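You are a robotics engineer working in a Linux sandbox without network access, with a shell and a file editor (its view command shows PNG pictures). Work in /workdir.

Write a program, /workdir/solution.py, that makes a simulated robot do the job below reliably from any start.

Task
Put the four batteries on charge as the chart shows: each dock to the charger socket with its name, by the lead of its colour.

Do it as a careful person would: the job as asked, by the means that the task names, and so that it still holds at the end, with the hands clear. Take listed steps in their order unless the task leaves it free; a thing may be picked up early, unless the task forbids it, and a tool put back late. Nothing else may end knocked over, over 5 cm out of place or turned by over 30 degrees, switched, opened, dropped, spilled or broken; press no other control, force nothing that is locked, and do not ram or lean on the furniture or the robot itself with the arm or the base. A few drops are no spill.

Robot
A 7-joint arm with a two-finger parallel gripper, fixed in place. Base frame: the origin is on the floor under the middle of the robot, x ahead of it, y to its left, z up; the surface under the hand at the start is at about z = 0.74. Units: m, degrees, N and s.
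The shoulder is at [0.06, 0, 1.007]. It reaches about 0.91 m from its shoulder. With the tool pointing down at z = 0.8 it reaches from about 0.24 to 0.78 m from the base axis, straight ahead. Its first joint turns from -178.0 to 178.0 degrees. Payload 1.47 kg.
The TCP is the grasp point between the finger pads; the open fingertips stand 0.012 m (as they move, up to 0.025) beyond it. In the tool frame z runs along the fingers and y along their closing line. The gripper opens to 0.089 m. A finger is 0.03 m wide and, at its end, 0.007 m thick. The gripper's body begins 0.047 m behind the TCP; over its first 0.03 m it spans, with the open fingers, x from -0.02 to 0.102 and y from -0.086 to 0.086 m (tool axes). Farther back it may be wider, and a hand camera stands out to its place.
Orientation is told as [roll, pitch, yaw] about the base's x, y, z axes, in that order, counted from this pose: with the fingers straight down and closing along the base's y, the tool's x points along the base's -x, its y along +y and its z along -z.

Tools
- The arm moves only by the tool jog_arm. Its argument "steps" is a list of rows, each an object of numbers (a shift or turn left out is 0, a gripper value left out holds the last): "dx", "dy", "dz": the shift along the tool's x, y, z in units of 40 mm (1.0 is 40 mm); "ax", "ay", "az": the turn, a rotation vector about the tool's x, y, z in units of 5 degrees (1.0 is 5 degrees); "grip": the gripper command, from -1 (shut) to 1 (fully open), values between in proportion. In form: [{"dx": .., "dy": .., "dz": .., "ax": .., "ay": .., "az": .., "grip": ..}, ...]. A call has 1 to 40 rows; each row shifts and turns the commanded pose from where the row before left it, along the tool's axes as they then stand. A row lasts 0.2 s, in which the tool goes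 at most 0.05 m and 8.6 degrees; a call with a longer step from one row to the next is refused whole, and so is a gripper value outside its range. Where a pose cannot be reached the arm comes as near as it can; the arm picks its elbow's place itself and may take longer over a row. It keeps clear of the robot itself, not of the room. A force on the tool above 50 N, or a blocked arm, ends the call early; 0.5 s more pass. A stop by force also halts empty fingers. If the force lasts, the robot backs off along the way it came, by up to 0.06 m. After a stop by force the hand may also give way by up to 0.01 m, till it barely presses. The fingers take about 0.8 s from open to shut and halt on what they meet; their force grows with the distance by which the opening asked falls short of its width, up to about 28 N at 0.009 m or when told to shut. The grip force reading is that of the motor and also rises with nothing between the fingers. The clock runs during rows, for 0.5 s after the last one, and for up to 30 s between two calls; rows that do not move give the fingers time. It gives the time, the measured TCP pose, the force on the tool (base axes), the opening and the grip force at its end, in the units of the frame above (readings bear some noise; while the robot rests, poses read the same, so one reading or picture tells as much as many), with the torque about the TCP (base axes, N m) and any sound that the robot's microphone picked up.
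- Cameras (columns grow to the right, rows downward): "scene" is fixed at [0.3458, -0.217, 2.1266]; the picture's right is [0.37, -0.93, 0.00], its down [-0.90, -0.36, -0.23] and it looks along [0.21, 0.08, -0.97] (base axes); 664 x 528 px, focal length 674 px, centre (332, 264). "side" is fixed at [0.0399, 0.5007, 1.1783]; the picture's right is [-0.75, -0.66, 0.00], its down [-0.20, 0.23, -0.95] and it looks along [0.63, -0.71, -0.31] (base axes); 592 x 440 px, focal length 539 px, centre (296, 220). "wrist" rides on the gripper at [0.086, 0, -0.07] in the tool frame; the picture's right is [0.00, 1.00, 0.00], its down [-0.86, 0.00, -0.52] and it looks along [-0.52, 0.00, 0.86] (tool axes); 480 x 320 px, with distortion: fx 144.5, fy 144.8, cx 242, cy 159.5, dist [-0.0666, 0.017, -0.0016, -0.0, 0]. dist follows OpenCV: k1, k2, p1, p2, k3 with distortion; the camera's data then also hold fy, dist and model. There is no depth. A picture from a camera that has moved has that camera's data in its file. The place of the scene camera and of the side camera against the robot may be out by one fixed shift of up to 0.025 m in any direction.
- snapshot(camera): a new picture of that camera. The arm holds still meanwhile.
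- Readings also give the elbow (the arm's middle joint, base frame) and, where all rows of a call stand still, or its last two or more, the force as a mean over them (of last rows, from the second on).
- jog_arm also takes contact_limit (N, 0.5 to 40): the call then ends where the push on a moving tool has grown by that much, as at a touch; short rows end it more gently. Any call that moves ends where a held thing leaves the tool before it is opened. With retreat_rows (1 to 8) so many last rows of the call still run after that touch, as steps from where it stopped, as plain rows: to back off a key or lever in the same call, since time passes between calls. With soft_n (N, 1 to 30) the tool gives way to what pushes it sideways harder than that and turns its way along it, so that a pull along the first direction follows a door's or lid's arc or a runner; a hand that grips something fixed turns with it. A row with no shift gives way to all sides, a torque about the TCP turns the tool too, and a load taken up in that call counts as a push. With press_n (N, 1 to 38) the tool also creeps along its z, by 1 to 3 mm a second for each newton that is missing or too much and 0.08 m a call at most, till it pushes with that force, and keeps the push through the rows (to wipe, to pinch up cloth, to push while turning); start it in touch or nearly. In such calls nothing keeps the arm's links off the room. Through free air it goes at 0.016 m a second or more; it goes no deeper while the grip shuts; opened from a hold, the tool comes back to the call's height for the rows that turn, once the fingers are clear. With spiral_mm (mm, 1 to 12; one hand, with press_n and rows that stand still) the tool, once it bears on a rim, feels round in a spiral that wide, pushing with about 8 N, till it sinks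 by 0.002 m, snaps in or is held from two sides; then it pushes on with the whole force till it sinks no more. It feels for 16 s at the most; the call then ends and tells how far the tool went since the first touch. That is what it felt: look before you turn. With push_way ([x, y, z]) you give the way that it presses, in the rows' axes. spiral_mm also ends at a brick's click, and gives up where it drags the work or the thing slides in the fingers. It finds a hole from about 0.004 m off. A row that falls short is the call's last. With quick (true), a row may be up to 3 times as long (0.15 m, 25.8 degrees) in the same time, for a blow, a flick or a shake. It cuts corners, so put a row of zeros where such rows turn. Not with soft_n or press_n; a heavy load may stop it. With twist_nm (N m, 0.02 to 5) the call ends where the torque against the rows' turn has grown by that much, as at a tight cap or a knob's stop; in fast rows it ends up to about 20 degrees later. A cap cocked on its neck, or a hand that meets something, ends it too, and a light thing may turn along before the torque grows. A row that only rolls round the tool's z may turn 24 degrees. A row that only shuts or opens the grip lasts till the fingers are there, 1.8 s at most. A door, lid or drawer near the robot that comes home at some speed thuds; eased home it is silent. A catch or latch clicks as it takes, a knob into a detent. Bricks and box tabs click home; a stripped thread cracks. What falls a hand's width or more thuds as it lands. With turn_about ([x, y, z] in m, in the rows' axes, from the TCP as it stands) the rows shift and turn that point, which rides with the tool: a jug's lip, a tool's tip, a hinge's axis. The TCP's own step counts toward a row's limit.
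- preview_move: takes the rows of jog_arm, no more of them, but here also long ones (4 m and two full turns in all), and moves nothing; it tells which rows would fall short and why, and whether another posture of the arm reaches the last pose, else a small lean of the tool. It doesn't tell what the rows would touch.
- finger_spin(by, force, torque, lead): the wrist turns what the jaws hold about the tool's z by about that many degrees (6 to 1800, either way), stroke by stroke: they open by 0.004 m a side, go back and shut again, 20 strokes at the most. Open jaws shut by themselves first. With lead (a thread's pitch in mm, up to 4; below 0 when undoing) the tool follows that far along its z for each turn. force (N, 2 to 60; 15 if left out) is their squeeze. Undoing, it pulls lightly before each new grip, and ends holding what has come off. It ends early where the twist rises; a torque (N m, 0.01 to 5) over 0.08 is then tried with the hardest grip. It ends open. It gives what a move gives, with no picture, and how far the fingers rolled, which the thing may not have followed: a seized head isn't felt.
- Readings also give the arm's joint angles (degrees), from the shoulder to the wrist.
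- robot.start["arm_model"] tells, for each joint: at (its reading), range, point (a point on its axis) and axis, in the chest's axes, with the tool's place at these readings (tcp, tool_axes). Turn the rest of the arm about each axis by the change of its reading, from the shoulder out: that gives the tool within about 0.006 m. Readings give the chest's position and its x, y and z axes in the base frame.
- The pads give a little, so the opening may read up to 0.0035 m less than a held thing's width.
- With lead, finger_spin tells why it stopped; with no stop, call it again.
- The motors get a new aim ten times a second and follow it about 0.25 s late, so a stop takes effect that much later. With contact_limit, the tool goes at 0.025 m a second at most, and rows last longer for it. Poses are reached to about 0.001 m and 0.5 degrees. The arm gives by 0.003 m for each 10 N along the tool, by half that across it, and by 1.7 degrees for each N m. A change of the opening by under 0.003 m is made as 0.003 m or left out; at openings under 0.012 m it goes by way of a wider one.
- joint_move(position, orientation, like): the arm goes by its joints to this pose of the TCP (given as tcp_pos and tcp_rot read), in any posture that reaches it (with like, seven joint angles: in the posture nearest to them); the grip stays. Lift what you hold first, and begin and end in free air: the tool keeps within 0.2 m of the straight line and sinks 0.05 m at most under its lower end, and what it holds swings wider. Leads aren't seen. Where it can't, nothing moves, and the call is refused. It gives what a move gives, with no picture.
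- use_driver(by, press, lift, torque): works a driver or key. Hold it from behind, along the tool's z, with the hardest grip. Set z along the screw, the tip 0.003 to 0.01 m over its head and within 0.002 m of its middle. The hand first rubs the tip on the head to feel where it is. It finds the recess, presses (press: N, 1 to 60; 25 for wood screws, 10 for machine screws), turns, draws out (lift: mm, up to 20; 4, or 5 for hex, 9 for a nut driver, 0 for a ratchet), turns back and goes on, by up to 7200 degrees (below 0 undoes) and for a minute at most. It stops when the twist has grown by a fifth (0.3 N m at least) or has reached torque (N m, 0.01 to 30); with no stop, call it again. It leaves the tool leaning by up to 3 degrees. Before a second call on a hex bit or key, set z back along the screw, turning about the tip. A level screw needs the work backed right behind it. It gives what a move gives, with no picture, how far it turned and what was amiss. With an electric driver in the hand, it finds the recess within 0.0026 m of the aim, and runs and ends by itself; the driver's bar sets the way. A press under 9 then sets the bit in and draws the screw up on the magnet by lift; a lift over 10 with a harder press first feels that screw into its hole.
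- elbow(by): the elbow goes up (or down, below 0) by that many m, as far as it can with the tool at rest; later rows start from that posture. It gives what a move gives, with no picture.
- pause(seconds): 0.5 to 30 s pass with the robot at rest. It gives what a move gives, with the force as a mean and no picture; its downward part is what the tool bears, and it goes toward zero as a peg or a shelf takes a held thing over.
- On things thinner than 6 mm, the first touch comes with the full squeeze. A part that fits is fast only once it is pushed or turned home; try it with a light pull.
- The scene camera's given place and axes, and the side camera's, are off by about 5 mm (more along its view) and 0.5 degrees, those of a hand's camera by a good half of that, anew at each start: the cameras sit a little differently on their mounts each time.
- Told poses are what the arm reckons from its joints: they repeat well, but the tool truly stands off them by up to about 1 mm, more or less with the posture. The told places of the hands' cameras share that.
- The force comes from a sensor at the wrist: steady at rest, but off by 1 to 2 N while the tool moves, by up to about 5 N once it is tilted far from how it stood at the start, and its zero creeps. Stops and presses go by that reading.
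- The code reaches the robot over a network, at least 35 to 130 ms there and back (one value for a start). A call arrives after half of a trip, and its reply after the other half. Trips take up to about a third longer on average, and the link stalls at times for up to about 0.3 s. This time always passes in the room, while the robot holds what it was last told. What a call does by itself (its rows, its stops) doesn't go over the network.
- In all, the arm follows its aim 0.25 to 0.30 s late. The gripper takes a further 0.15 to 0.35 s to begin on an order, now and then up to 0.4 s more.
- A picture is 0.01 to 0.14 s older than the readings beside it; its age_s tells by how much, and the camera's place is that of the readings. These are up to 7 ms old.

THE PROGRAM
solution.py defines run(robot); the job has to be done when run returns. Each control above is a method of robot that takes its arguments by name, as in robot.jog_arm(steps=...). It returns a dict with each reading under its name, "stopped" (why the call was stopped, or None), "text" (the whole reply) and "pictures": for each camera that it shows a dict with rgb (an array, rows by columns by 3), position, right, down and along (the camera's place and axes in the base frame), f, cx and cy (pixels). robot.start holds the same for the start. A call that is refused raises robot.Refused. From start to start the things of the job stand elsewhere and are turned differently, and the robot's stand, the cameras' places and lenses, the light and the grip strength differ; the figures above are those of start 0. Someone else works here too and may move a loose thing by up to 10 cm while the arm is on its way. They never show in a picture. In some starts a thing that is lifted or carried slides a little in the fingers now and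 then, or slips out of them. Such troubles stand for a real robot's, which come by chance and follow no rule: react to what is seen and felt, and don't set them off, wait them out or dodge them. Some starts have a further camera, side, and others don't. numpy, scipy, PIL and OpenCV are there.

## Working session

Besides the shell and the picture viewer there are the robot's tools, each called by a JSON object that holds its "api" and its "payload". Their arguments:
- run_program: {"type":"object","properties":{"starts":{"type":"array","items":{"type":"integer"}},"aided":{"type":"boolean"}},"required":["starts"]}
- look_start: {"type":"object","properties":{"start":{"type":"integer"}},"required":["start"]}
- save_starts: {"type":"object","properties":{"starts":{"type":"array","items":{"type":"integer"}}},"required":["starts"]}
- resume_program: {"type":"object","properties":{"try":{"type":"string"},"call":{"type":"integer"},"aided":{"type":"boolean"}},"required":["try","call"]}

Start 0 reads:
time: 0.0
tcp_pos: [0.3763, 0.031, 1.0814]
tcp_rot: [0.0, 0.0, 0.0]
contact_force: [0.0, 0.0, 0.0]
torque: [0.0, 0.0, 0.0]
width: 0.0888
finger_force: 0.1
joint angles: [79.1, -54.0, -43.4, 123.9, -34.2, 99.3, -136.1]
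elbow: [0.0549, -0.217, 1.2101]
chest position: [-0.0001, 0.0, 1.007]
chest axes: [[1.0, 0.0004, 0.0], [-0.0004, 1.0, 0.0], [0.0, 0.0, 1.0]]
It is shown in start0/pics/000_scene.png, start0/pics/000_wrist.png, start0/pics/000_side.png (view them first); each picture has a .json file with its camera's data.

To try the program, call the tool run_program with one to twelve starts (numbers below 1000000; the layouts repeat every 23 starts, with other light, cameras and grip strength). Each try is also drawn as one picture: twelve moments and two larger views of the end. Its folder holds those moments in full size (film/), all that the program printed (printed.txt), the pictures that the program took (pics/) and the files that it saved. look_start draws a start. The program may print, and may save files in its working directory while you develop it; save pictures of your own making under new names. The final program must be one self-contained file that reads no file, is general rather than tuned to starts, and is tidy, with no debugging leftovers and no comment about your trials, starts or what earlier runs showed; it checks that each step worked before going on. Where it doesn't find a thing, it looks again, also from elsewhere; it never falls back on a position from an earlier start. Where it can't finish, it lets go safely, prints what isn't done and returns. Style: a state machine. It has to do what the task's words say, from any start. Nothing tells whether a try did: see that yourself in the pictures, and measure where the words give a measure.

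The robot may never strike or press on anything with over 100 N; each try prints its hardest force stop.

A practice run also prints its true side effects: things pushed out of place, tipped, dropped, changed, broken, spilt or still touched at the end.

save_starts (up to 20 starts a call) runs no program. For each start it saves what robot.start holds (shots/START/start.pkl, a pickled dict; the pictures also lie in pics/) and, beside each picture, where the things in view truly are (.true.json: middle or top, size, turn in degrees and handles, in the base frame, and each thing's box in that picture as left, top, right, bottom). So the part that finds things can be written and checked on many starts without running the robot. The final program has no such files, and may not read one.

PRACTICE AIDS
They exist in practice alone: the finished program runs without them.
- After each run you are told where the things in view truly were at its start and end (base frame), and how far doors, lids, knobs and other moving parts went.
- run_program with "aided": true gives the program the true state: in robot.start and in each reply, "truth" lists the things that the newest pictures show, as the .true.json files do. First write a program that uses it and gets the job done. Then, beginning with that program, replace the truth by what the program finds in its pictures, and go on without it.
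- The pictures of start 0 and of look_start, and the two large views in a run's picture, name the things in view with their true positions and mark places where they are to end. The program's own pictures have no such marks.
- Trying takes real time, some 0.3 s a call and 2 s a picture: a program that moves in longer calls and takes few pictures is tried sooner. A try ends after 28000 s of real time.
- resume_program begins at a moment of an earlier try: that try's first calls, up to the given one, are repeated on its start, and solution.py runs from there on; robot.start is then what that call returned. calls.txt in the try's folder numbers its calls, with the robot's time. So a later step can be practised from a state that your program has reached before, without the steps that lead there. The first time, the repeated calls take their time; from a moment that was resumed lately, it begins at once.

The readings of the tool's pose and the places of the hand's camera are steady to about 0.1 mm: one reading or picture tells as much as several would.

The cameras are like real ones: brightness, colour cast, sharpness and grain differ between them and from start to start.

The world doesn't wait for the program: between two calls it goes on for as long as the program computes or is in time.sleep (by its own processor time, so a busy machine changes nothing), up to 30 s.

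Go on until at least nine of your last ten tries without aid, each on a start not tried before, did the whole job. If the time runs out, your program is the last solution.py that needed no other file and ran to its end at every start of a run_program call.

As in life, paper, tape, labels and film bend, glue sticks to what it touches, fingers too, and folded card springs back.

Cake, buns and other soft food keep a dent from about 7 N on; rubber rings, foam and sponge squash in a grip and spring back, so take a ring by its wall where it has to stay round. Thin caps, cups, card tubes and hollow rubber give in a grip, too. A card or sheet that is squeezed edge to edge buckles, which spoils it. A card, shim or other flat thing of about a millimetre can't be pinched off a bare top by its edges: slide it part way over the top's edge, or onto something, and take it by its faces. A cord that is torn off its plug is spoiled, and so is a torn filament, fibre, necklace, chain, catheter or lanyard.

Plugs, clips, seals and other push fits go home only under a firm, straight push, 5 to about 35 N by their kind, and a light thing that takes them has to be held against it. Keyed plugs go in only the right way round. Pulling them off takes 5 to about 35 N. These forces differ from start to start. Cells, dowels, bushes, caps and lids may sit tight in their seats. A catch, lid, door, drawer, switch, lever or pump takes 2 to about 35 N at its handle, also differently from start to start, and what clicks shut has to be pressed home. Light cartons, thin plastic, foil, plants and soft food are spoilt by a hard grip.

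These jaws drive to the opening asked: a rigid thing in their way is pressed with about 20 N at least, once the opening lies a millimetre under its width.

```bash
cd /workdir; ls -laR . | head -50; cat start0/pics/*.json; nproc; python3 -V; python3 -c "import cv2, scipy, numpy; print(cv2.__version__, scipy.__version__, numpy.__version__)"
```

```text
.:
total 16
drwxr-xr-x  4 agent agent 4096 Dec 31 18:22 .
drwxr-xr-x 22 root  root  4096 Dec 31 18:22 ..
drwxr-xr-x  2 agent agent 4096 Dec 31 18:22 pics
drwxr-xr-x  3 agent agent 4096 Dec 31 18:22 start0

./pics:
total 8
drwxr-xr-x 2 agent agent 4096 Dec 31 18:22 .
drwxr-xr-x 4 agent agent 4096 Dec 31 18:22 ..

./start0:
total 12
drwxr-xr-x 3 agent agent 4096 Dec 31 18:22 .
drwxr-xr-x 4 agent agent 4096 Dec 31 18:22 ..
drwxr-xr-x 2 agent agent 4096 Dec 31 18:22 pics

./start0/pics:
total 1152
drwxr-xr-x 2 agent agent   4096 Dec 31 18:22 .
drwxr-xr-x 3 agent agent   4096 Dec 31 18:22 ..
-rw-r--r-- 1 agent agent    198 Jan  1  1970 000_scene.json
-rw-r--r-- 1 agent agent 537551 Jan  1  1970 000_scene.png
-rw-r--r-- 1 agent agent    197 Jan  1  1970 000_side.json
-rw-r--r-- 1 agent agent 410661 Jan  1  1970 000_side.png
-rw-r--r-- 1 agent agent    272 Jan  1  1970 000_wrist.json
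-rw-r--r-- 1 agent agent 204667 Jan  1  1970 000_wrist.png
{"position": [0.3458, -0.217, 2.1266], "right": [0.3704, -0.9289, 0.0], "down": [-0.9044, -0.3607, -0.2278], "along": [0.2116, 0.0844, -0.9737], "f": 674.1, "cx": 332.0, "cy": 264.0, "age_s": 0.105}{"position": [0.0399, 0.5007, 1.1783], "right": [-0.7478, -0.6639, 0.0], "down": [-0.203, 0.2286, -0.9521], "along": [0.6321, -0.712, -0.3057], "f": 538.7, "cx": 296.0, "cy": 220.0, "age_s": 0.106}{"position": [0.2917, 0.0313, 1.1515], "right": [0.0017, 1.0, 0.0004], "down": [0.8567, -0.0016, 0.5158], "along": [0.5158, -0.0006, -0.8567], "f": 144.5, "cx": 242.0, "cy": 159.5, "fy": 144.8, "dist": [-0.0666, 0.017, -0.0016, -0.0, 0], "model": "radial", "age_s": 0.033}2
Python 3.13.15
4.12.0 1.16.1 2.3.5
```

View /workdir/start0/pics/000_scene.png

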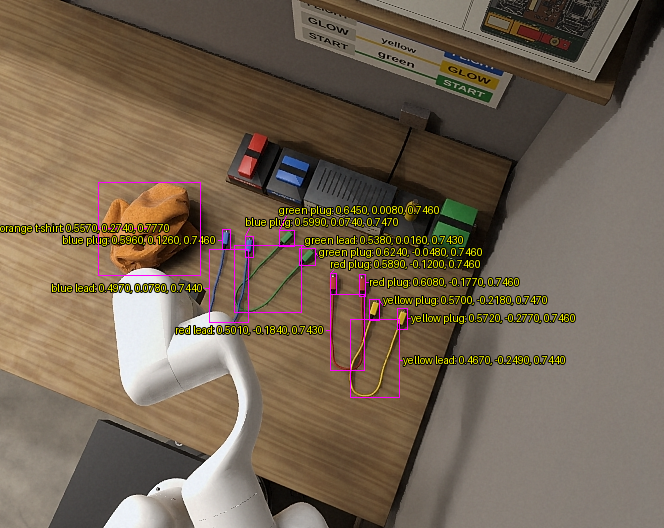

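View /workdir/start0/pics/000_wrist.png

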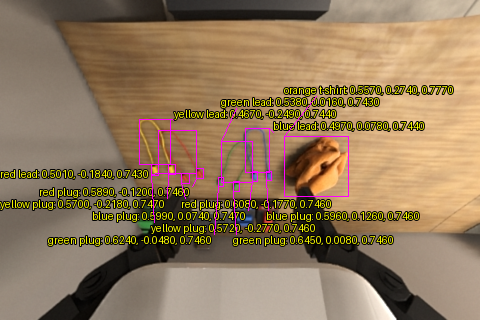

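View /workdir/start0/pics/000_side.png

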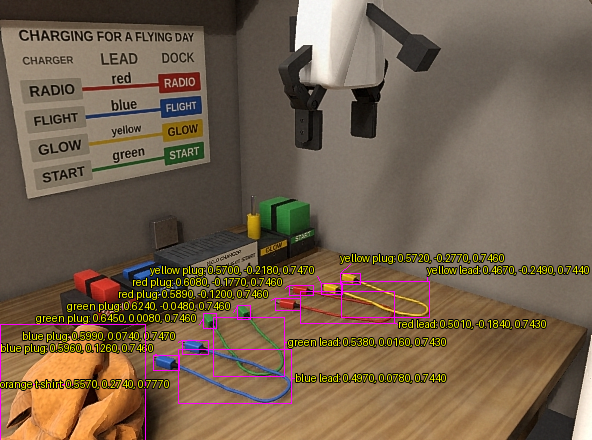

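{"api": "save_starts", "payload": {"starts": [0,1,2,3,4,5,6,7,8,9,10,11]}}

```text
shots/0: start.pkl, pics/000_scene.true.json, pics/000_wrist.true.json, pics/000_side.true.json
shots/1: start.pkl, pics/000_scene.true.json, pics/000_wrist.true.json, pics/000_side.true.json
shots/2: start.pkl, pics/000_scene.true.json, pics/000_wrist.true.json, pics/000_side.true.json
shots/3: start.pkl, pics/000_scene.true.json, pics/000_wrist.true.json, pics/000_side.true.json
shots/4: start.pkl, pics/000_scene.true.json, pics/000_wrist.true.json, pics/000_side.true.json
shots/5: start.pkl, pics/000_scene.true.json, pics/000_wrist.true.json, pics/000_side.true.json
shots/6: start.pkl, pics/000_scene.true.json, pics/000_wrist.true.json, pics/000_side.true.json
shots/7: start.pkl, pics/000_scene.true.json, pics/000_wrist.true.json, pics/000_side.true.json
shots/8: start.pkl, pics/000_scene.true.json, pics/000_wrist.true.json, pics/000_side.true.json
shots/9: start.pkl, pics/000_scene.true.json, pics/000_wrist.true.json, pics/000_side.true.json
shots/10: start.pkl, pics/000_scene.true.json, pics/000_wrist.true.json, pics/000_side.true.json
shots/11: start.pkl, pics/000_scene.true.json, pics/000_wrist.true.json, pics/000_side.true.json
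```

```bash
cd /workdir; ls -R shots/0 shots/1; cat shots/0/pics/000_scene.true.json; echo; python3 -c "
import pickle
d=pickle.load(open('shots/0/start.pkl','rb'))
for k,v in d.items():
    if k=='pictures':
        for c,p in v.items(): print(c,{a:(b if a!='rgb' else b.shape) for a,b in p.items()})
    else: print(k,':',v)
"
```

```text
shots/0:
pics
start.pkl

shots/0/pics:
000_scene.json
000_scene.png
000_scene.true.json
000_side.json
000_side.png
000_side.true.json
000_wrist.json
000_wrist.png
000_wrist.true.json

shots/1:
pics
start.pkl

shots/1/pics:
000_scene.json
000_scene.png
000_scene.true.json
000_side.json
000_side.png
000_side.true.json
000_wrist.json
000_wrist.png
000_wrist.true.json
{"time_s": 0.0, "things": [{"name": "red lead", "centre": [0.501, -0.184, 0.743], "corners": [[0.436, -0.186, 0.742], [0.452, -0.229, 0.742], [0.589, -0.184, 0.746], [0.569, -0.127, 0.746]], "top_z": 0.746, "box": [330, 294, 364, 370]}, {"name": "red plug", "centre": [0.589, -0.12, 0.746], "size": [0.013, 0.013, 0.046], "yaw": -70.0, "tilt": 90, "foot_top_z": [0.74, 0.753], "box": [330, 273, 336, 294]}, {"name": "red plug", "centre": [0.608, -0.177, 0.746], "size": [0.013, 0.013, 0.046], "yaw": -70.0, "tilt": 90, "foot_top_z": [0.74, 0.753], "box": [359, 274, 365, 296]}, {"name": "blue lead", "centre": [0.497, 0.078, 0.744], "corners": [[0.433, 0.089, 0.742], [0.438, 0.044, 0.745], [0.579, 0.069, 0.747], [0.576, 0.121, 0.747]], "top_z": 0.747, "box": [209, 249, 248, 322]}, {"name": "blue plug", "centre": [0.596, 0.126, 0.746], "size": [0.013, 0.013, 0.046], "yaw": -75.0, "tilt": 90, "foot_top_z": [0.74, 0.753], "box": [222, 229, 230, 249]}, {"name": "blue plug", "centre": [0.599, 0.074, 0.747], "size": [0.013, 0.013, 0.046], "yaw": -75.0, "tilt": 89, "foot_top_z": [0.74, 0.754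], "box": [245, 236, 253, 257]}, {"name": "yellow lead", "centre": [0.467, -0.249, 0.744], "corners": [[0.402, -0.235, 0.744], [0.408, -0.275, 0.742], [0.551, -0.277, 0.747], [0.549, -0.219, 0.747]], "top_z": 0.747, "box": [350, 319, 399, 397]}, {"name": "yellow plug", "centre": [0.57, -0.218, 0.747], "size": [0.013, 0.013, 0.046], "yaw": -87.0, "tilt": 89, "foot_top_z": [0.74, 0.754], "box": [369, 299, 379, 320]}, {"name": "yellow plug", "centre": [0.572, -0.277, 0.746], "size": [0.013, 0.013, 0.046], "yaw": -90.0, "tilt": 90, "foot_top_z": [0.74, 0.753], "box": [397, 308, 407, 329]}, {"name": "green lead", "centre": [0.538, 0.016, 0.743], "corners": [[0.472, 0.024, 0.742], [0.604, -0.041, 0.746], [0.625, 0.015, 0.746], [0.485, 0.058, 0.742]], "top_z": 0.746, "box": [234, 245, 301, 312]}, {"name": "green plug", "centre": [0.645, 0.008, 0.746], "size": [0.013, 0.013, 0.046], "yaw": -110.0, "tilt": 90, "foot_top_z": [0.74, 0.753], "box": [279, 230, 294, 246]}, {"name": "green plug", "centre": [0.624, -0.048, 0.746], "size": [0.013, 0.013, 0.046], "yaw": -110.0, "tilt": 90, "foot_top_z": [0.74, 0.753], "box": [299, 248, 315, 265]}, {"name": "orange t-shirt", "centre": [0.557, 0.274, 0.777], "corners": [[0.45, 0.29, 0.742], [0.572, 0.181, 0.754], [0.661, 0.27, 0.752], [0.533, 0.384, 0.743]], "top_z": 0.848, "own_corners": [[0.577, 0.219, 0.743], [0.54, 0.273, 0.741], [0.574, 0.367, 0.741], [0.607, 0.295, 0.741]], "lies_open": 0.17, "neck": [0.574, 0.313, 0.793], "box": [98, 182, 200, 275]}]}
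stopped : None
text : time: 0.0
tcp_pos: [0.3763, 0.031, 1.0814]
tcp_rot: [0.0, 0.0, 0.0]
contact_force: [0.0, 0.0, 0.0]
torque: [0.0, 0.0, 0.0]
width: 0.0888
finger_force: 0.1
joint angles: [79.1, -54.0, -43.4, 123.9, -34.2, 99.3, -136.1]
elbow: [0.0549, -0.217, 1.2101]
chest position: [-0.0001, 0.0, 1.007]
chest axes: [[1.0, 0.0004, 0.0], [-0.0004, 1.0, 0.0], [0.0, 0.0, 1.0]]
time : 0.0
tcp_pos : [0.3763, 0.031, 1.0814]
tcp_rot : [0.0, 0.0, 0.0]
contact_force : [0.0, 0.0, 0.0]
torque : [0.0, 0.0, 0.0]
width : 0.0888
finger_force : 0.1
joint angles : [79.1, -54.0, -43.4, 123.9, -34.2, 99.3, -136.1]
elbow : [0.0549, -0.217, 1.2101]
chest position : [-0.0001, 0.0, 1.007]
chest axes : [[1.0, 0.0004, 0.0], [-0.0004, 1.0, 0.0], [0.0, 0.0, 1.0]]
scene {'position': array([ 0.3458, -0.217 ,  2.1266]), 'right': array([ 0.3704, -0.9289,  0.    ]), 'down': array([-0.9044, -0.3607, -0.2278]), 'along': array([ 0.2116,  0.0844, -0.9737]), 'f': 674.1, 'cx': 332.0, 'cy': 264.0, 'age_s': 0.105, 'rgb': (528, 664, 3)}
wrist {'position': array([0.2917, 0.0313, 1.1515]), 'right': array([1.7e-03, 1.0e+00, 4.0e-04]), 'down': array([ 0.8567, -0.0016,  0.5158]), 'along': array([ 5.158e-01, -6.000e-04, -8.567e-01]), 'f': 144.5, 'cx': 242.0, 'cy': 159.5, 'fy': 144.8, 'dist': array([-0.0666,  0.017 , -0.0016, -0.    ,  0.    ]), 'model': 'radial', 'age_s': 0.033, 'rgb': (320, 480, 3)}
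side {'position': array([0.0399, 0.5007, 1.1783]), 'right': array([-0.7478, -0.6639,  0.    ]), 'down': array([-0.203 ,  0.2286, -0.9521]), 'along': array([ 0.6321, -0.712 , -0.3057]), 'f': 538.7, 'cx': 296.0, 'cy': 220.0, 'age_s': 0.106, 'rgb': (440, 592, 3)}
arm_model : {'at': [79.1, -53.97, -43.36, 123.87, -34.21, 99.27, -136.11], 'range': [[-175.0, 175.0], [-116.0, 118.0], [-175.0, 175.0], [-3.0, 181.0], [-175.0, 175.0], [-95.0, 178.0], [-175.0, 175.0]], 'point': [[0.06, 0.0, 0.0], [0.06, 0.0, 0.0], [0.0152, -0.2327, 0.1724], [0.0549, -0.2174, 0.2032], [0.3215, -0.0219, 0.3214], [0.3215, -0.0219, 0.3214], [0.3763, 0.0307, 0.2243]], 'axis': [[0.0, 0.0, 1.0], [-0.982, 0.189, 0.0], [-0.1529, -0.7941, 0.5883], [-0.6375, 0.5341, 0.5553], [0.7122, 0.6834, 0.1604], [-0.6924, 0.7215, 0.0004], [-0.0008, -0.0002, -1.0]], 'slides': [False, False, False, False, False, False, False], 'tcp': [0.3762, 0.0307, 0.0745], 'tool_axes': [[-1.0, 0.0011, 0.0008], [0.0011, 1.0, -0.0002], [-0.0008, -0.0002, -1.0]]}
```

```bash
cd /workdir; mkdir -p tmp; cat > tmp/m.py <<'E'
import pickle,cv2,numpy as np,sys
for s in range(12):
    d=pickle.load(open(f'shots/{s}/start.pkl','rb'))
    print(s,d['tcp_pos'],d['tcp_rot'],d['joint angles'],d['chest position'],list(d['pictures']))
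    for c,p in d['pictures'].items(): print('   ',c,p['position'],p['along'],p['f'],p['rgb'].shape)
for g in range(3):
    ims=[]
    for s in range(4*g,4*g+4):
        d=pickle.load(open(f'shots/{s}/start.pkl','rb'))
        im=d['pictures']['scene']['rgb']
        c=np.zeros((600,800,3),np.uint8); h,w=im.shape[:2]; c[:min(h,600),:min(w,800)]=im[:600,:800]; ims.append(c)
    cv2.imwrite(f'tmp/sc{g}.png',np.vstack([np.hstack(ims[:2]),np.hstack(ims[2:])])[...,::-1])
E
python3 tmp/m.py
```

```text
0 [0.3763, 0.031, 1.0814] [0.0, 0.0, 0.0] [79.1, -54.0, -43.4, 123.9, -34.2, 99.3, -136.1] [-0.0001, 0.0, 1.007] ['scene', 'wrist', 'side']
    scene [ 0.3458 -0.217   2.1266] [ 0.2116  0.0844 -0.9737] 674.1 (528, 664, 3)
    wrist [0.2917 0.0313 1.1515] [ 5.158e-01 -6.000e-04 -8.567e-01] 144.5 (320, 480, 3)
    side [0.0399 0.5007 1.1783] [ 0.6321 -0.712  -0.3057] 538.7 (440, 592, 3)
1 [0.2634, -0.1824, 1.0943] [0.0, 0.0, 0.1] [-47.6, -39.6, 3.7, 130.0, 2.4, 89.6, 135.2] [0.0, -0.0001, 1.0069] ['scene', 'wrist', 'side']
    scene [ 0.3299 -0.1574  1.757 ] [ 0.3649  0.2382 -0.9001] 467.6 (528, 664, 3)
    wrist [ 0.179  -0.1825  1.1638] [ 5.161e-01  7.000e-04 -8.565e-01] 144.5 (320, 480, 3)
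    side [0.0834 0.9846 1.4286] [ 0.4428 -0.7974 -0.4099] 604.4 (440, 592, 3)
2 [0.4454, 0.2756, 1.0195] [0.0, 0.0, 0.1] [35.3, -0.8, 0.2, 109.2, 0.0, 71.6, -144.5] [0.0001, 0.0003, 1.0071] ['scene', 'wrist', 'side']
    scene [0.3669 0.079  1.7912] [ 0.2904 -0.2056 -0.9346] 424.6 (528, 664, 3)
    wrist [0.3578 0.2754 1.0892] [ 0.5179  0.0017 -0.8554] 144.5 (320, 480, 3)
    side [0.2876 1.0974 1.3153] [ 0.2793 -0.9111 -0.303 ] 604.4 (440, 592, 3)
3 [0.3525, -0.3001, 1.1162] [0.0, 0.0, 0.0] [-19.9, -11.8, -22.5, 103.9, -4.5, 87.0, 138.2] [0.0001, 0.0, 1.007] ['scene', 'wrist', 'side']
    scene [ 0.5367 -0.1186  1.8117] [ 0.0914 -0.0212 -0.9956] 464.2 (528, 664, 3)
    wrist [ 0.2665 -0.3019  1.1861] [ 0.519   0.0012 -0.8547] 144.5 (320, 480, 3)
    side [0.181  0.5197 1.2806] [ 0.4994 -0.7686 -0.3997] 515.9 (440, 592, 3)
4 [0.442, 0.2995, 1.0261] [0.0, 0.0, 0.0] [35.8, 1.3, 2.3, 105.7, 0.0, 73.0, -141.9] [-0.0001, -0.0, 1.0069] ['scene', 'wrist', 'side']
    scene [0.3635 0.0367 1.7959] [ 0.297  -0.1647 -0.9406] 417.0 (528, 664, 3)
    wrist [0.3573 0.299  1.0957] [ 5.184e-01  6.000e-04 -8.552e-01] 144.5 (320, 480, 3)
    side [0.0044 0.9639 1.3342] [ 0.476  -0.8179 -0.3231] 604.4 (440, 592, 3)
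5 [0.3877, -0.1227, 1.0838] [0.0, 0.0, 0.0] [-92.2, -45.2, 46.9, 119.5, 31.3, 94.2, 127.3] [0.0, 0.0, 1.007] ['scene', 'wrist', 'side']
    scene [0.3726 0.0169 1.7732] [ 0.2955 -0.1482 -0.9438] 403.1 (528, 664, 3)
    wrist [ 0.3007 -0.1239  1.1537] [ 5.181e-01 -1.000e-04 -8.553e-01] 144.5 (320, 480, 3)
    side [0.1144 0.5554 1.2225] [ 0.5575 -0.7544 -0.3464] 527.9 (440, 592, 3)
6 [0.376, -0.1099, 1.0685] [0.0, 0.1, 0.0] [-83.3, -44.6, 43.2, 124.8, 28.7, 90.9, 130.9] [0.0001, 0.0, 1.0071] ['scene', 'wrist', 'side']
    scene [ 0.4695 -0.1636  1.7984] [ 0.1513  0.0557 -0.9869] 455.2 (528, 664, 3)
    wrist [ 0.2911 -0.1098  1.1383] [ 5.157e-01  1.000e-04 -8.568e-01] 144.5 (320, 480, 3)
    side [-0.0847  0.8026  1.3546] [ 0.5816 -0.7295 -0.3601] 604.4 (440, 592, 3)
7 [0.4525, -0.1396, 1.1106] [0.0, 0.0, 0.1] [-46.2, -12.5, 23.0, 105.4, 4.9, 86.1, 156.0] [-0.0, 0.0001, 1.0068] ['scene', 'wrist', 'side']
    scene [0.364  0.1209 1.7468] [ 0.3008 -0.2544 -0.9191] 420.3 (528, 664, 3)
    wrist [ 0.368  -0.139   1.1803] [ 5.184e-01  3.000e-04 -8.552e-01] 144.5 (320, 480, 3)
    side [0.0231 0.4967 1.1262] [ 0.6724 -0.6952 -0.2541] 590.9 (440, 592, 3)
8 [0.4191, 0.1304, 1.0229] [0.0, 0.0, 0.0] [91.3, -39.0, -55.0, 124.6, -31.5, 81.7, -131.6] [0.0, -0.0, 1.007] ['scene', 'wrist', 'side']
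    scene [ 0.5294 -0.1039  1.8109] [ 0.0974  0.0202 -0.995 ] 468.6 (528, 664, 3)
    wrist [0.3327 0.1318 1.0926] [ 5.190e-01  3.000e-04 -8.548e-01] 144.5 (320, 480, 3)
    side [0.1984 0.6152 1.1982] [ 0.4811 -0.8133 -0.3271] 519.1 (440, 592, 3)
9 [0.3787, -0.1069, 1.0665] [0.0, 0.0, 0.2] [-103.6, -61.2, 48.3, 122.7, 42.3, 103.3, 116.5] [-0.0001, -0.0001, 1.007] ['scene', 'wrist', 'side']
    scene [0.435  0.0156 1.7965] [ 0.2111 -0.0292 -0.977 ] 463.1 (528, 664, 3)
    wrist [ 0.2934 -0.1064  1.1362] [ 0.5165  0.0025 -0.8563] 144.5 (320, 480, 3)
    side [0.222  0.7127 1.264 ] [ 0.4517 -0.7912 -0.4124] 515.7 (440, 592, 3)
10 [0.3749, 0.2729, 1.0723] [0.1, -0.1, 0.1] [44.3, -12.3, -3.0, 112.7, -0.6, 79.4, -138.6] [0.0002, 0.0001, 1.007] ['scene', 'wrist', 'side']
    scene [0.3263 0.0396 1.7887] [ 0.3331 -0.1709 -0.9273] 422.3 (528, 664, 3)
    wrist [0.2892 0.2714 1.142 ] [ 0.5194  0.0023 -0.8545] 144.5 (320, 480, 3)
    side [0.1514 1.0476 1.3649] [ 0.3707 -0.8679 -0.3307] 604.4 (440, 592, 3)
11 [0.2671, -0.2871, 1.107] [-0.3, -0.2, 0.1] [-53.3, -23.7, -0.7, 117.1, -0.3, 86.3, 126.0] [-0.0, 0.0, 1.0069] ['scene', 'wrist', 'side']
    scene [0.4074 0.1676 1.7508] [ 0.2631 -0.297  -0.9179] 441.2 (528, 664, 3)
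    wrist [ 0.1819 -0.2856  1.1764] [ 0.5207 -0.0016 -0.8538] 144.5 (320, 480, 3)
    side [0.3347 0.6777 1.218 ] [ 0.3493 -0.8688 -0.3509] 510.8 (440, 592, 3)
```

View /workdir/tmp/sc0.png

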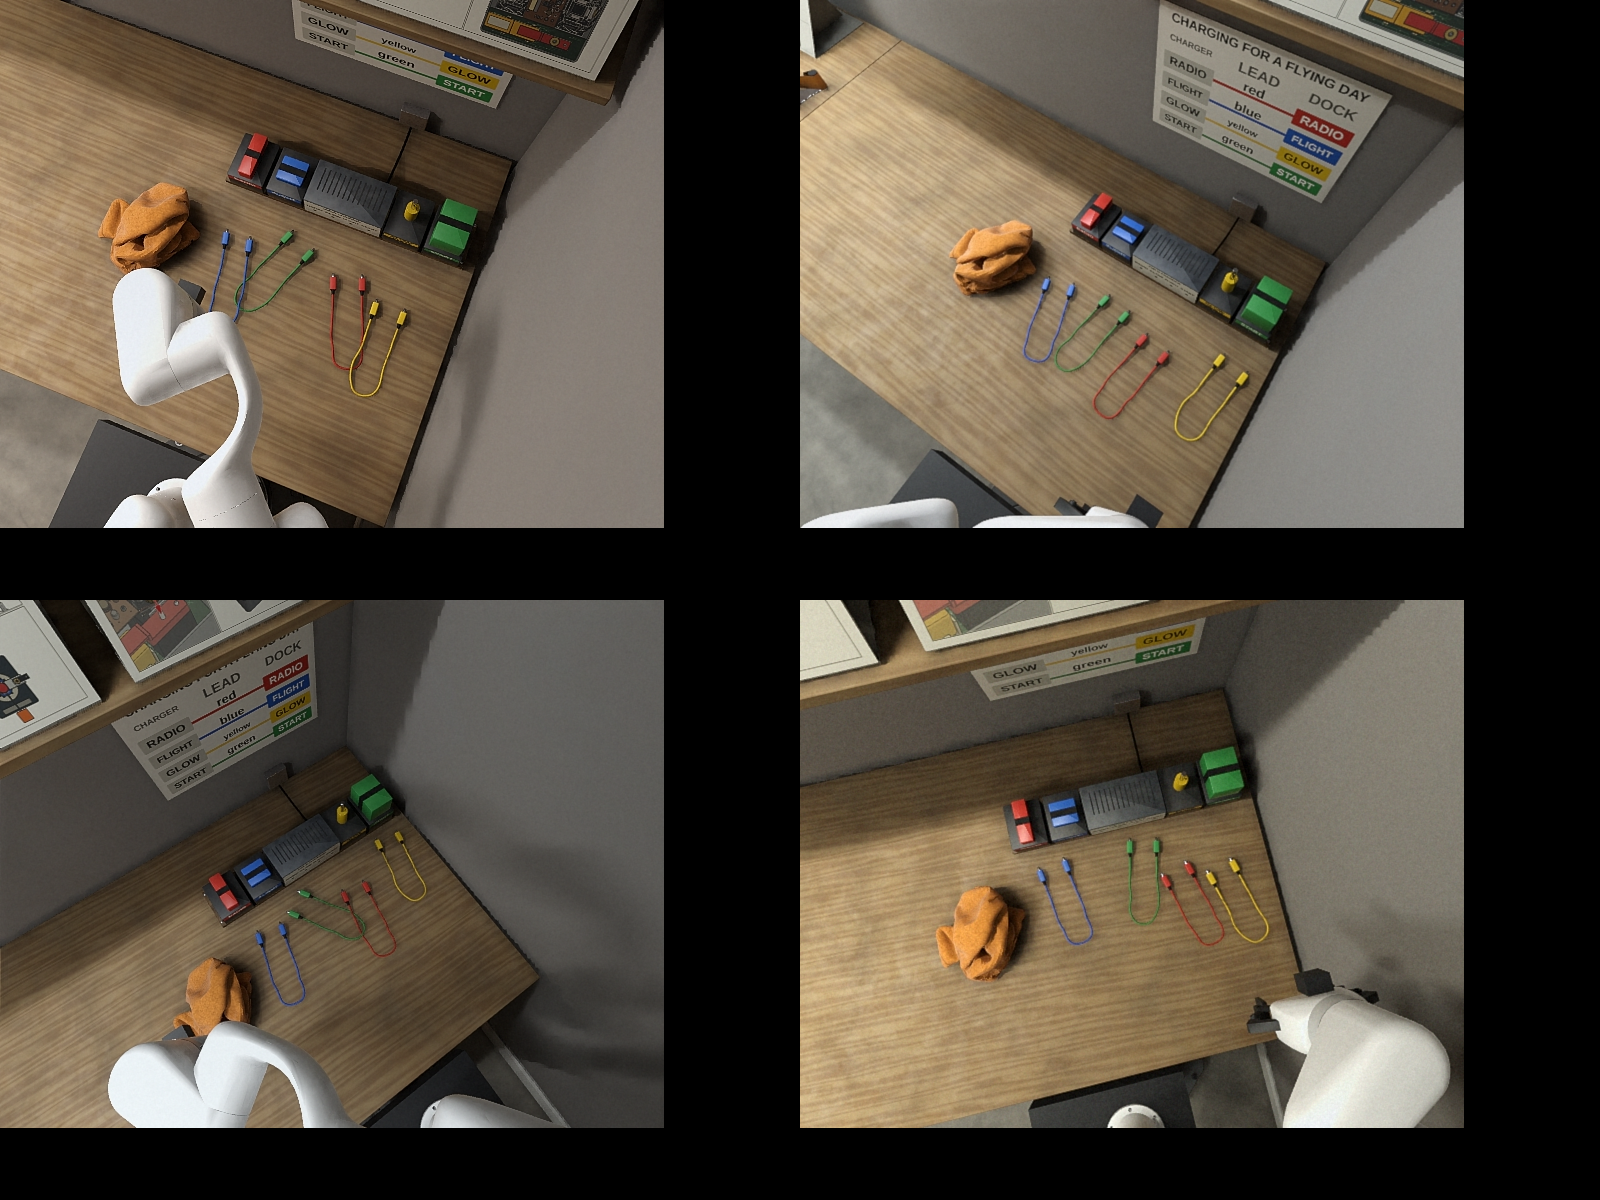

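View /workdir/tmp/sc1.png

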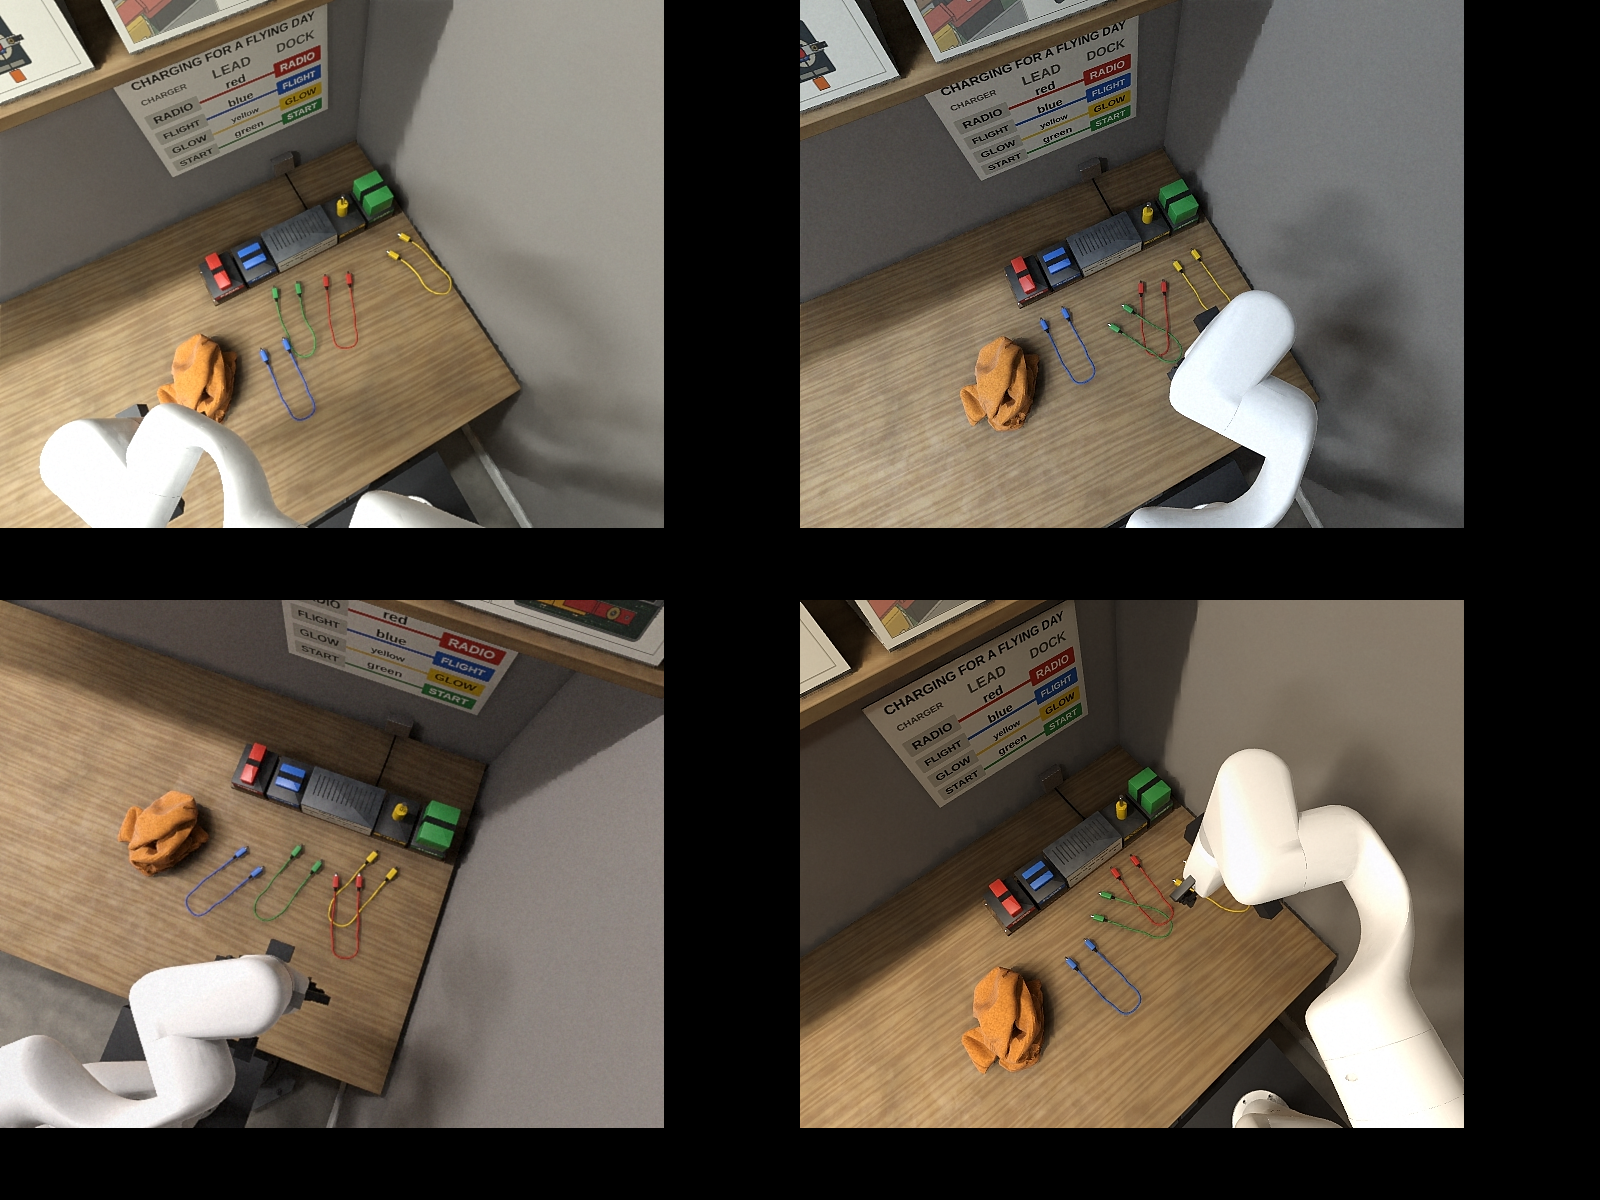

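View /workdir/tmp/sc2.png

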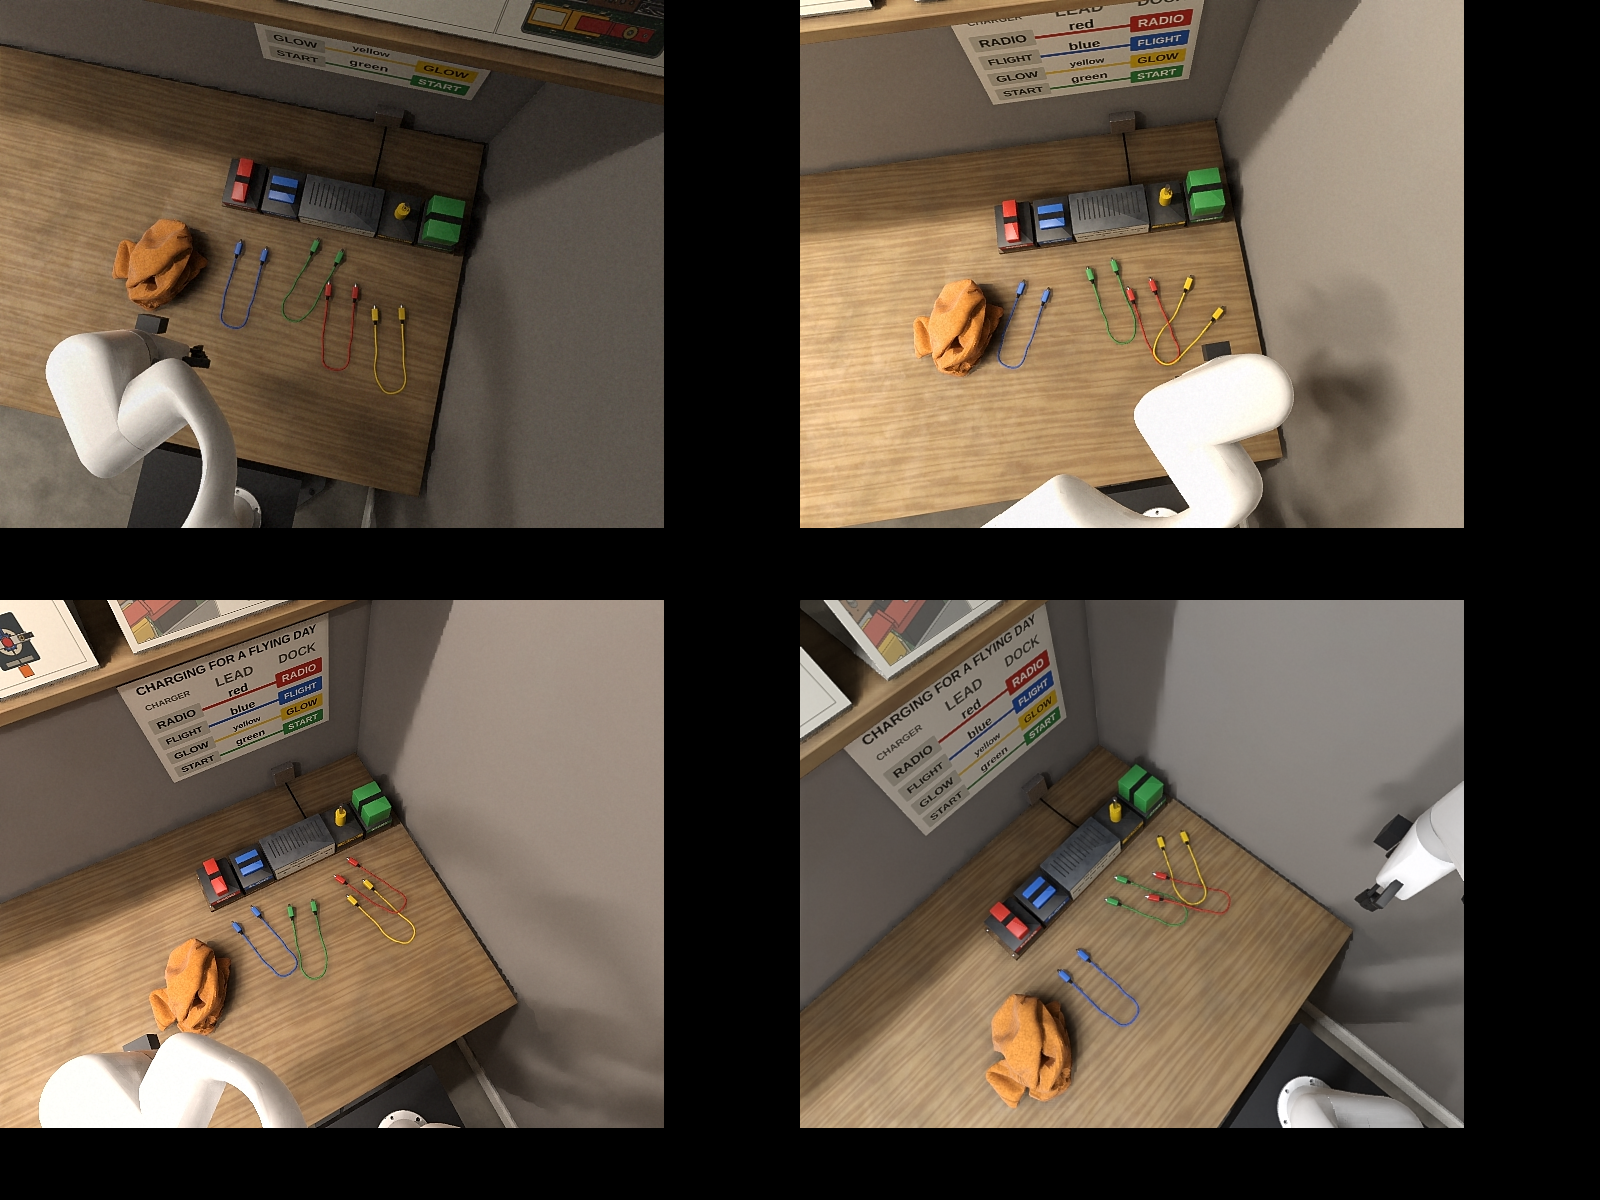

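```bash
cd /workdir; cat > tmp/m2.py <<'E'
import pickle,cv2,numpy as np,sys,json
ims=[]
for s in [0,3,5,7]:
    d=pickle.load(open(f'shots/{s}/start.pkl','rb'))
    im=d['pictures']['side']['rgb']
    ims.append(cv2.resize(im,None,fx=1.5,fy=1.5,interpolation=cv2.INTER_CUBIC))
cv2.imwrite(f'tmp/side.png',np.vstack([np.hstack(ims[:2]),np.hstack(ims[2:])])[...,::-1])
for s in range(12):
    t={}
    for c in ['scene','side','wrist']:
        for th in json.load(open(f'shots/{s}/pics/000_{c}.true.json'))['things']:
            t[(th['name'],tuple(th['centre']))]=th
    print(s)
    for k,th in t.items():
        if 'plug' in k[0]: print('   ',k[0],th['centre'],th['yaw'],th['tilt'],th['foot_top_z'])
        elif 'lead' not in k[0]: print('   ',k)
E
python3 tmp/m2.py
```

```text
0
    red plug [0.589, -0.12, 0.746] -70.0 90 [0.74, 0.753]
    red plug [0.608, -0.177, 0.746] -70.0 90 [0.74, 0.753]
    blue plug [0.596, 0.126, 0.746] -75.0 90 [0.74, 0.753]
    blue plug [0.599, 0.074, 0.747] -75.0 89 [0.74, 0.754]
    yellow plug [0.57, -0.218, 0.747] -87.0 89 [0.74, 0.754]
    yellow plug [0.572, -0.277, 0.746] -90.0 90 [0.74, 0.753]
    green plug [0.645, 0.008, 0.746] -110.0 90 [0.74, 0.753]
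    green plug [0.624, -0.048, 0.746] -110.0 90 [0.74, 0.753]
    ('orange t-shirt', (0.557, 0.274, 0.777))
1
    red plug [0.578, -0.018, 0.746] -97.0 90 [0.74, 0.753]
    red plug [0.57, -0.078, 0.746] -97.0 90 [0.74, 0.753]
    blue plug [0.57, 0.238, 0.746] -72.0 90 [0.74, 0.753]
    blue plug [0.588, 0.181, 0.746] -72.0 90 [0.74, 0.753]
    yellow plug [0.631, -0.182, 0.746] -97.0 90 [0.74, 0.753]
    yellow plug [0.623, -0.242, 0.746] -97.0 90 [0.74, 0.753]
    green plug [0.609, 0.104, 0.746] -97.0 90 [0.74, 0.753]
    green plug [0.601, 0.044, 0.746] -97.0 90 [0.74, 0.753]
2
    red plug [0.606, -0.115, 0.747] -102.0 89 [0.74, 0.754]
    red plug [0.597, -0.174, 0.746] -100.0 90 [0.74, 0.753]
    blue plug [0.639, 0.119, 0.746] -103.0 90 [0.74, 0.753]
    blue plug [0.625, 0.06, 0.746] -103.0 90 [0.74, 0.753]
    yellow plug [0.673, -0.271, 0.746] -102.0 90 [0.74, 0.753]
    yellow plug [0.661, -0.33, 0.746] -102.0 90 [0.74, 0.753]
    green plug [0.642, 0.016, 0.746] -58.0 90 [0.74, 0.753]
    green plug [0.671, -0.036, 0.746] -57.0 90 [0.74, 0.753]
    ('orange t-shirt', (0.557, 0.274, 0.777))
3
    red plug [0.574, -0.194, 0.746] -75.0 90 [0.74, 0.753]
    red plug [0.59, -0.252, 0.746] -75.0 90 [0.74, 0.753]
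    blue plug [0.652, 0.076, 0.746] -82.0 90 [0.74, 0.753]
    blue plug [0.661, 0.017, 0.746] -82.0 90 [0.74, 0.753]
    yellow plug [0.557, -0.295, 0.746] -75.0 90 [0.74, 0.753]
    yellow plug [0.572, -0.353, 0.746] -75.0 90 [0.74, 0.753]
    green plug [0.669, -0.133, 0.746] -102.0 90 [0.74, 0.753]
    green plug [0.656, -0.191, 0.746] -102.0 90 [0.74, 0.753]
4
    red plug [0.637, -0.099, 0.746] -112.0 90 [0.74, 0.753]
    red plug [0.615, -0.155, 0.746] -112.0 90 [0.74, 0.753]
    blue plug [0.543, 0.123, 0.746] -92.0 90 [0.74, 0.753]
    blue plug [0.541, 0.063, 0.746] -92.0 90 [0.74, 0.753]
    yellow plug [0.617, -0.292, 0.746] -62.0 90 [0.74, 0.753]
    yellow plug [0.645, -0.344, 0.746] -62.0 90 [0.74, 0.753]
    green plug [0.672, 0.03, 0.746] -107.0 90 [0.74, 0.753]
    green plug [0.654, -0.028, 0.746] -107.0 90 [0.74, 0.753]
    ('orange t-shirt', (0.557, 0.274, 0.777))
5
    red plug [0.621, -0.125, 0.746] -116.0 90 [0.74, 0.753]
    red plug [0.597, -0.18, 0.746] -113.0 90 [0.74, 0.753]
    blue plug [0.646, 0.138, 0.746] -87.0 90 [0.74, 0.753]
    blue plug [0.649, 0.078, 0.746] -87.0 90 [0.74, 0.753]
    yellow plug [0.632, -0.24, 0.746] -84.0 90 [0.74, 0.753]
    yellow plug [0.638, -0.3, 0.746] -84.0 90 [0.74, 0.753]
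    green plug [0.559, -0.018, 0.747] -59.0 90 [0.74, 0.753]
    green plug [0.588, -0.07, 0.747] -61.0 89 [0.74, 0.754]
6
    red plug [0.586, -0.136, 0.747] -74.0 89 [0.74, 0.753]
    red plug [0.604, -0.187, 0.747] -74.0 89 [0.74, 0.754]
    blue plug [0.576, 0.096, 0.746] -121.0 90 [0.74, 0.753]
    blue plug [0.545, 0.045, 0.746] -121.0 90 [0.74, 0.753]
    yellow plug [0.669, -0.196, 0.746] -114.0 90 [0.74, 0.753]
    yellow plug [0.647, -0.252, 0.746] -111.0 90 [0.74, 0.753]
    green plug [0.622, -0.025, 0.746] -108.0 90 [0.74, 0.753]
    green plug [0.604, -0.082, 0.746] -108.0 90 [0.74, 0.753]
7
    red plug [0.674, -0.118, 0.746] -95.0 90 [0.74, 0.753]
    red plug [0.668, -0.178, 0.746] -95.0 90 [0.74, 0.753]
    blue plug [0.566, 0.102, 0.746] -84.0 90 [0.74, 0.753]
    blue plug [0.572, 0.042, 0.746] -84.0 90 [0.74, 0.753]
    yellow plug [0.549, -0.223, 0.746] -69.0 90 [0.74, 0.753]
    yellow plug [0.571, -0.279, 0.746] -69.0 90 [0.74, 0.753]
    green plug [0.611, -0.013, 0.746] -57.0 90 [0.74, 0.753]
    green plug [0.643, -0.063, 0.747] -59.0 88 [0.74, 0.754]
8
    red plug [0.578, -0.1, 0.746] -84.0 90 [0.74, 0.753]
    red plug [0.585, -0.159, 0.746] -84.0 90 [0.74, 0.753]
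    blue plug [0.627, 0.118, 0.746] -93.0 90 [0.74, 0.753]
    blue plug [0.624, 0.058, 0.746] -93.0 90 [0.74, 0.753]
    yellow plug [0.546, -0.213, 0.746] -76.0 90 [0.74, 0.753]
    yellow plug [0.561, -0.271, 0.746] -76.0 90 [0.74, 0.753]
    green plug [0.668, -0.049, 0.746] -103.0 90 [0.74, 0.753]
    green plug [0.655, -0.108, 0.746] -103.0 90 [0.74, 0.753]
    ('orange t-shirt', (0.557, 0.274, 0.777))
9
    red plug [0.574, -0.012, 0.746] -78.0 90 [0.74, 0.753]
    red plug [0.588, -0.065, 0.747] -78.0 89 [0.74, 0.754]
    blue plug [0.626, 0.236, 0.746] -116.0 90 [0.74, 0.753]
    blue plug [0.6, 0.182, 0.746] -116.0 90 [0.74, 0.753]
    yellow plug [0.581, -0.146, 0.746] -120.0 90 [0.74, 0.753]
    yellow plug [0.504, -0.2, 0.746] -138.0 90 [0.74, 0.753]
    green plug [0.635, 0.075, 0.746] -79.0 90 [0.74, 0.753]
    green plug [0.647, 0.016, 0.746] -79.0 90 [0.74, 0.753]
10
    red plug [0.643, -0.153, 0.746] -62.0 90 [0.74, 0.753]
    red plug [0.671, -0.207, 0.746] -63.0 90 [0.74, 0.753]
    blue plug [0.648, 0.135, 0.746] -75.0 90 [0.74, 0.753]
    blue plug [0.663, 0.077, 0.746] -75.0 90 [0.74, 0.753]
    yellow plug [0.578, -0.154, 0.746] -72.0 90 [0.74, 0.753]
    yellow plug [0.597, -0.211, 0.746] -72.0 90 [0.74, 0.753]
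    green plug [0.623, -0.001, 0.746] -104.0 90 [0.74, 0.753]
    green plug [0.608, -0.059, 0.746] -104.0 90 [0.74, 0.753]
    ('orange t-shirt', (0.557, 0.274, 0.777))
11
    red plug [0.577, -0.137, 0.747] -61.0 88 [0.74, 0.754]
    red plug [0.601, -0.192, 0.746] -67.0 90 [0.74, 0.753]
    blue plug [0.609, 0.131, 0.746] -89.0 90 [0.74, 0.753]
    blue plug [0.609, 0.071, 0.746] -89.0 90 [0.74, 0.753]
    yellow plug [0.658, -0.26, 0.746] -122.0 90 [0.74, 0.753]
    yellow plug [0.623, -0.311, 0.746] -119.0 90 [0.74, 0.753]
    green plug [0.644, -0.066, 0.746] -70.0 90 [0.74, 0.753]
    green plug [0.665, -0.122, 0.746] -70.0 90 [0.74, 0.753]
```

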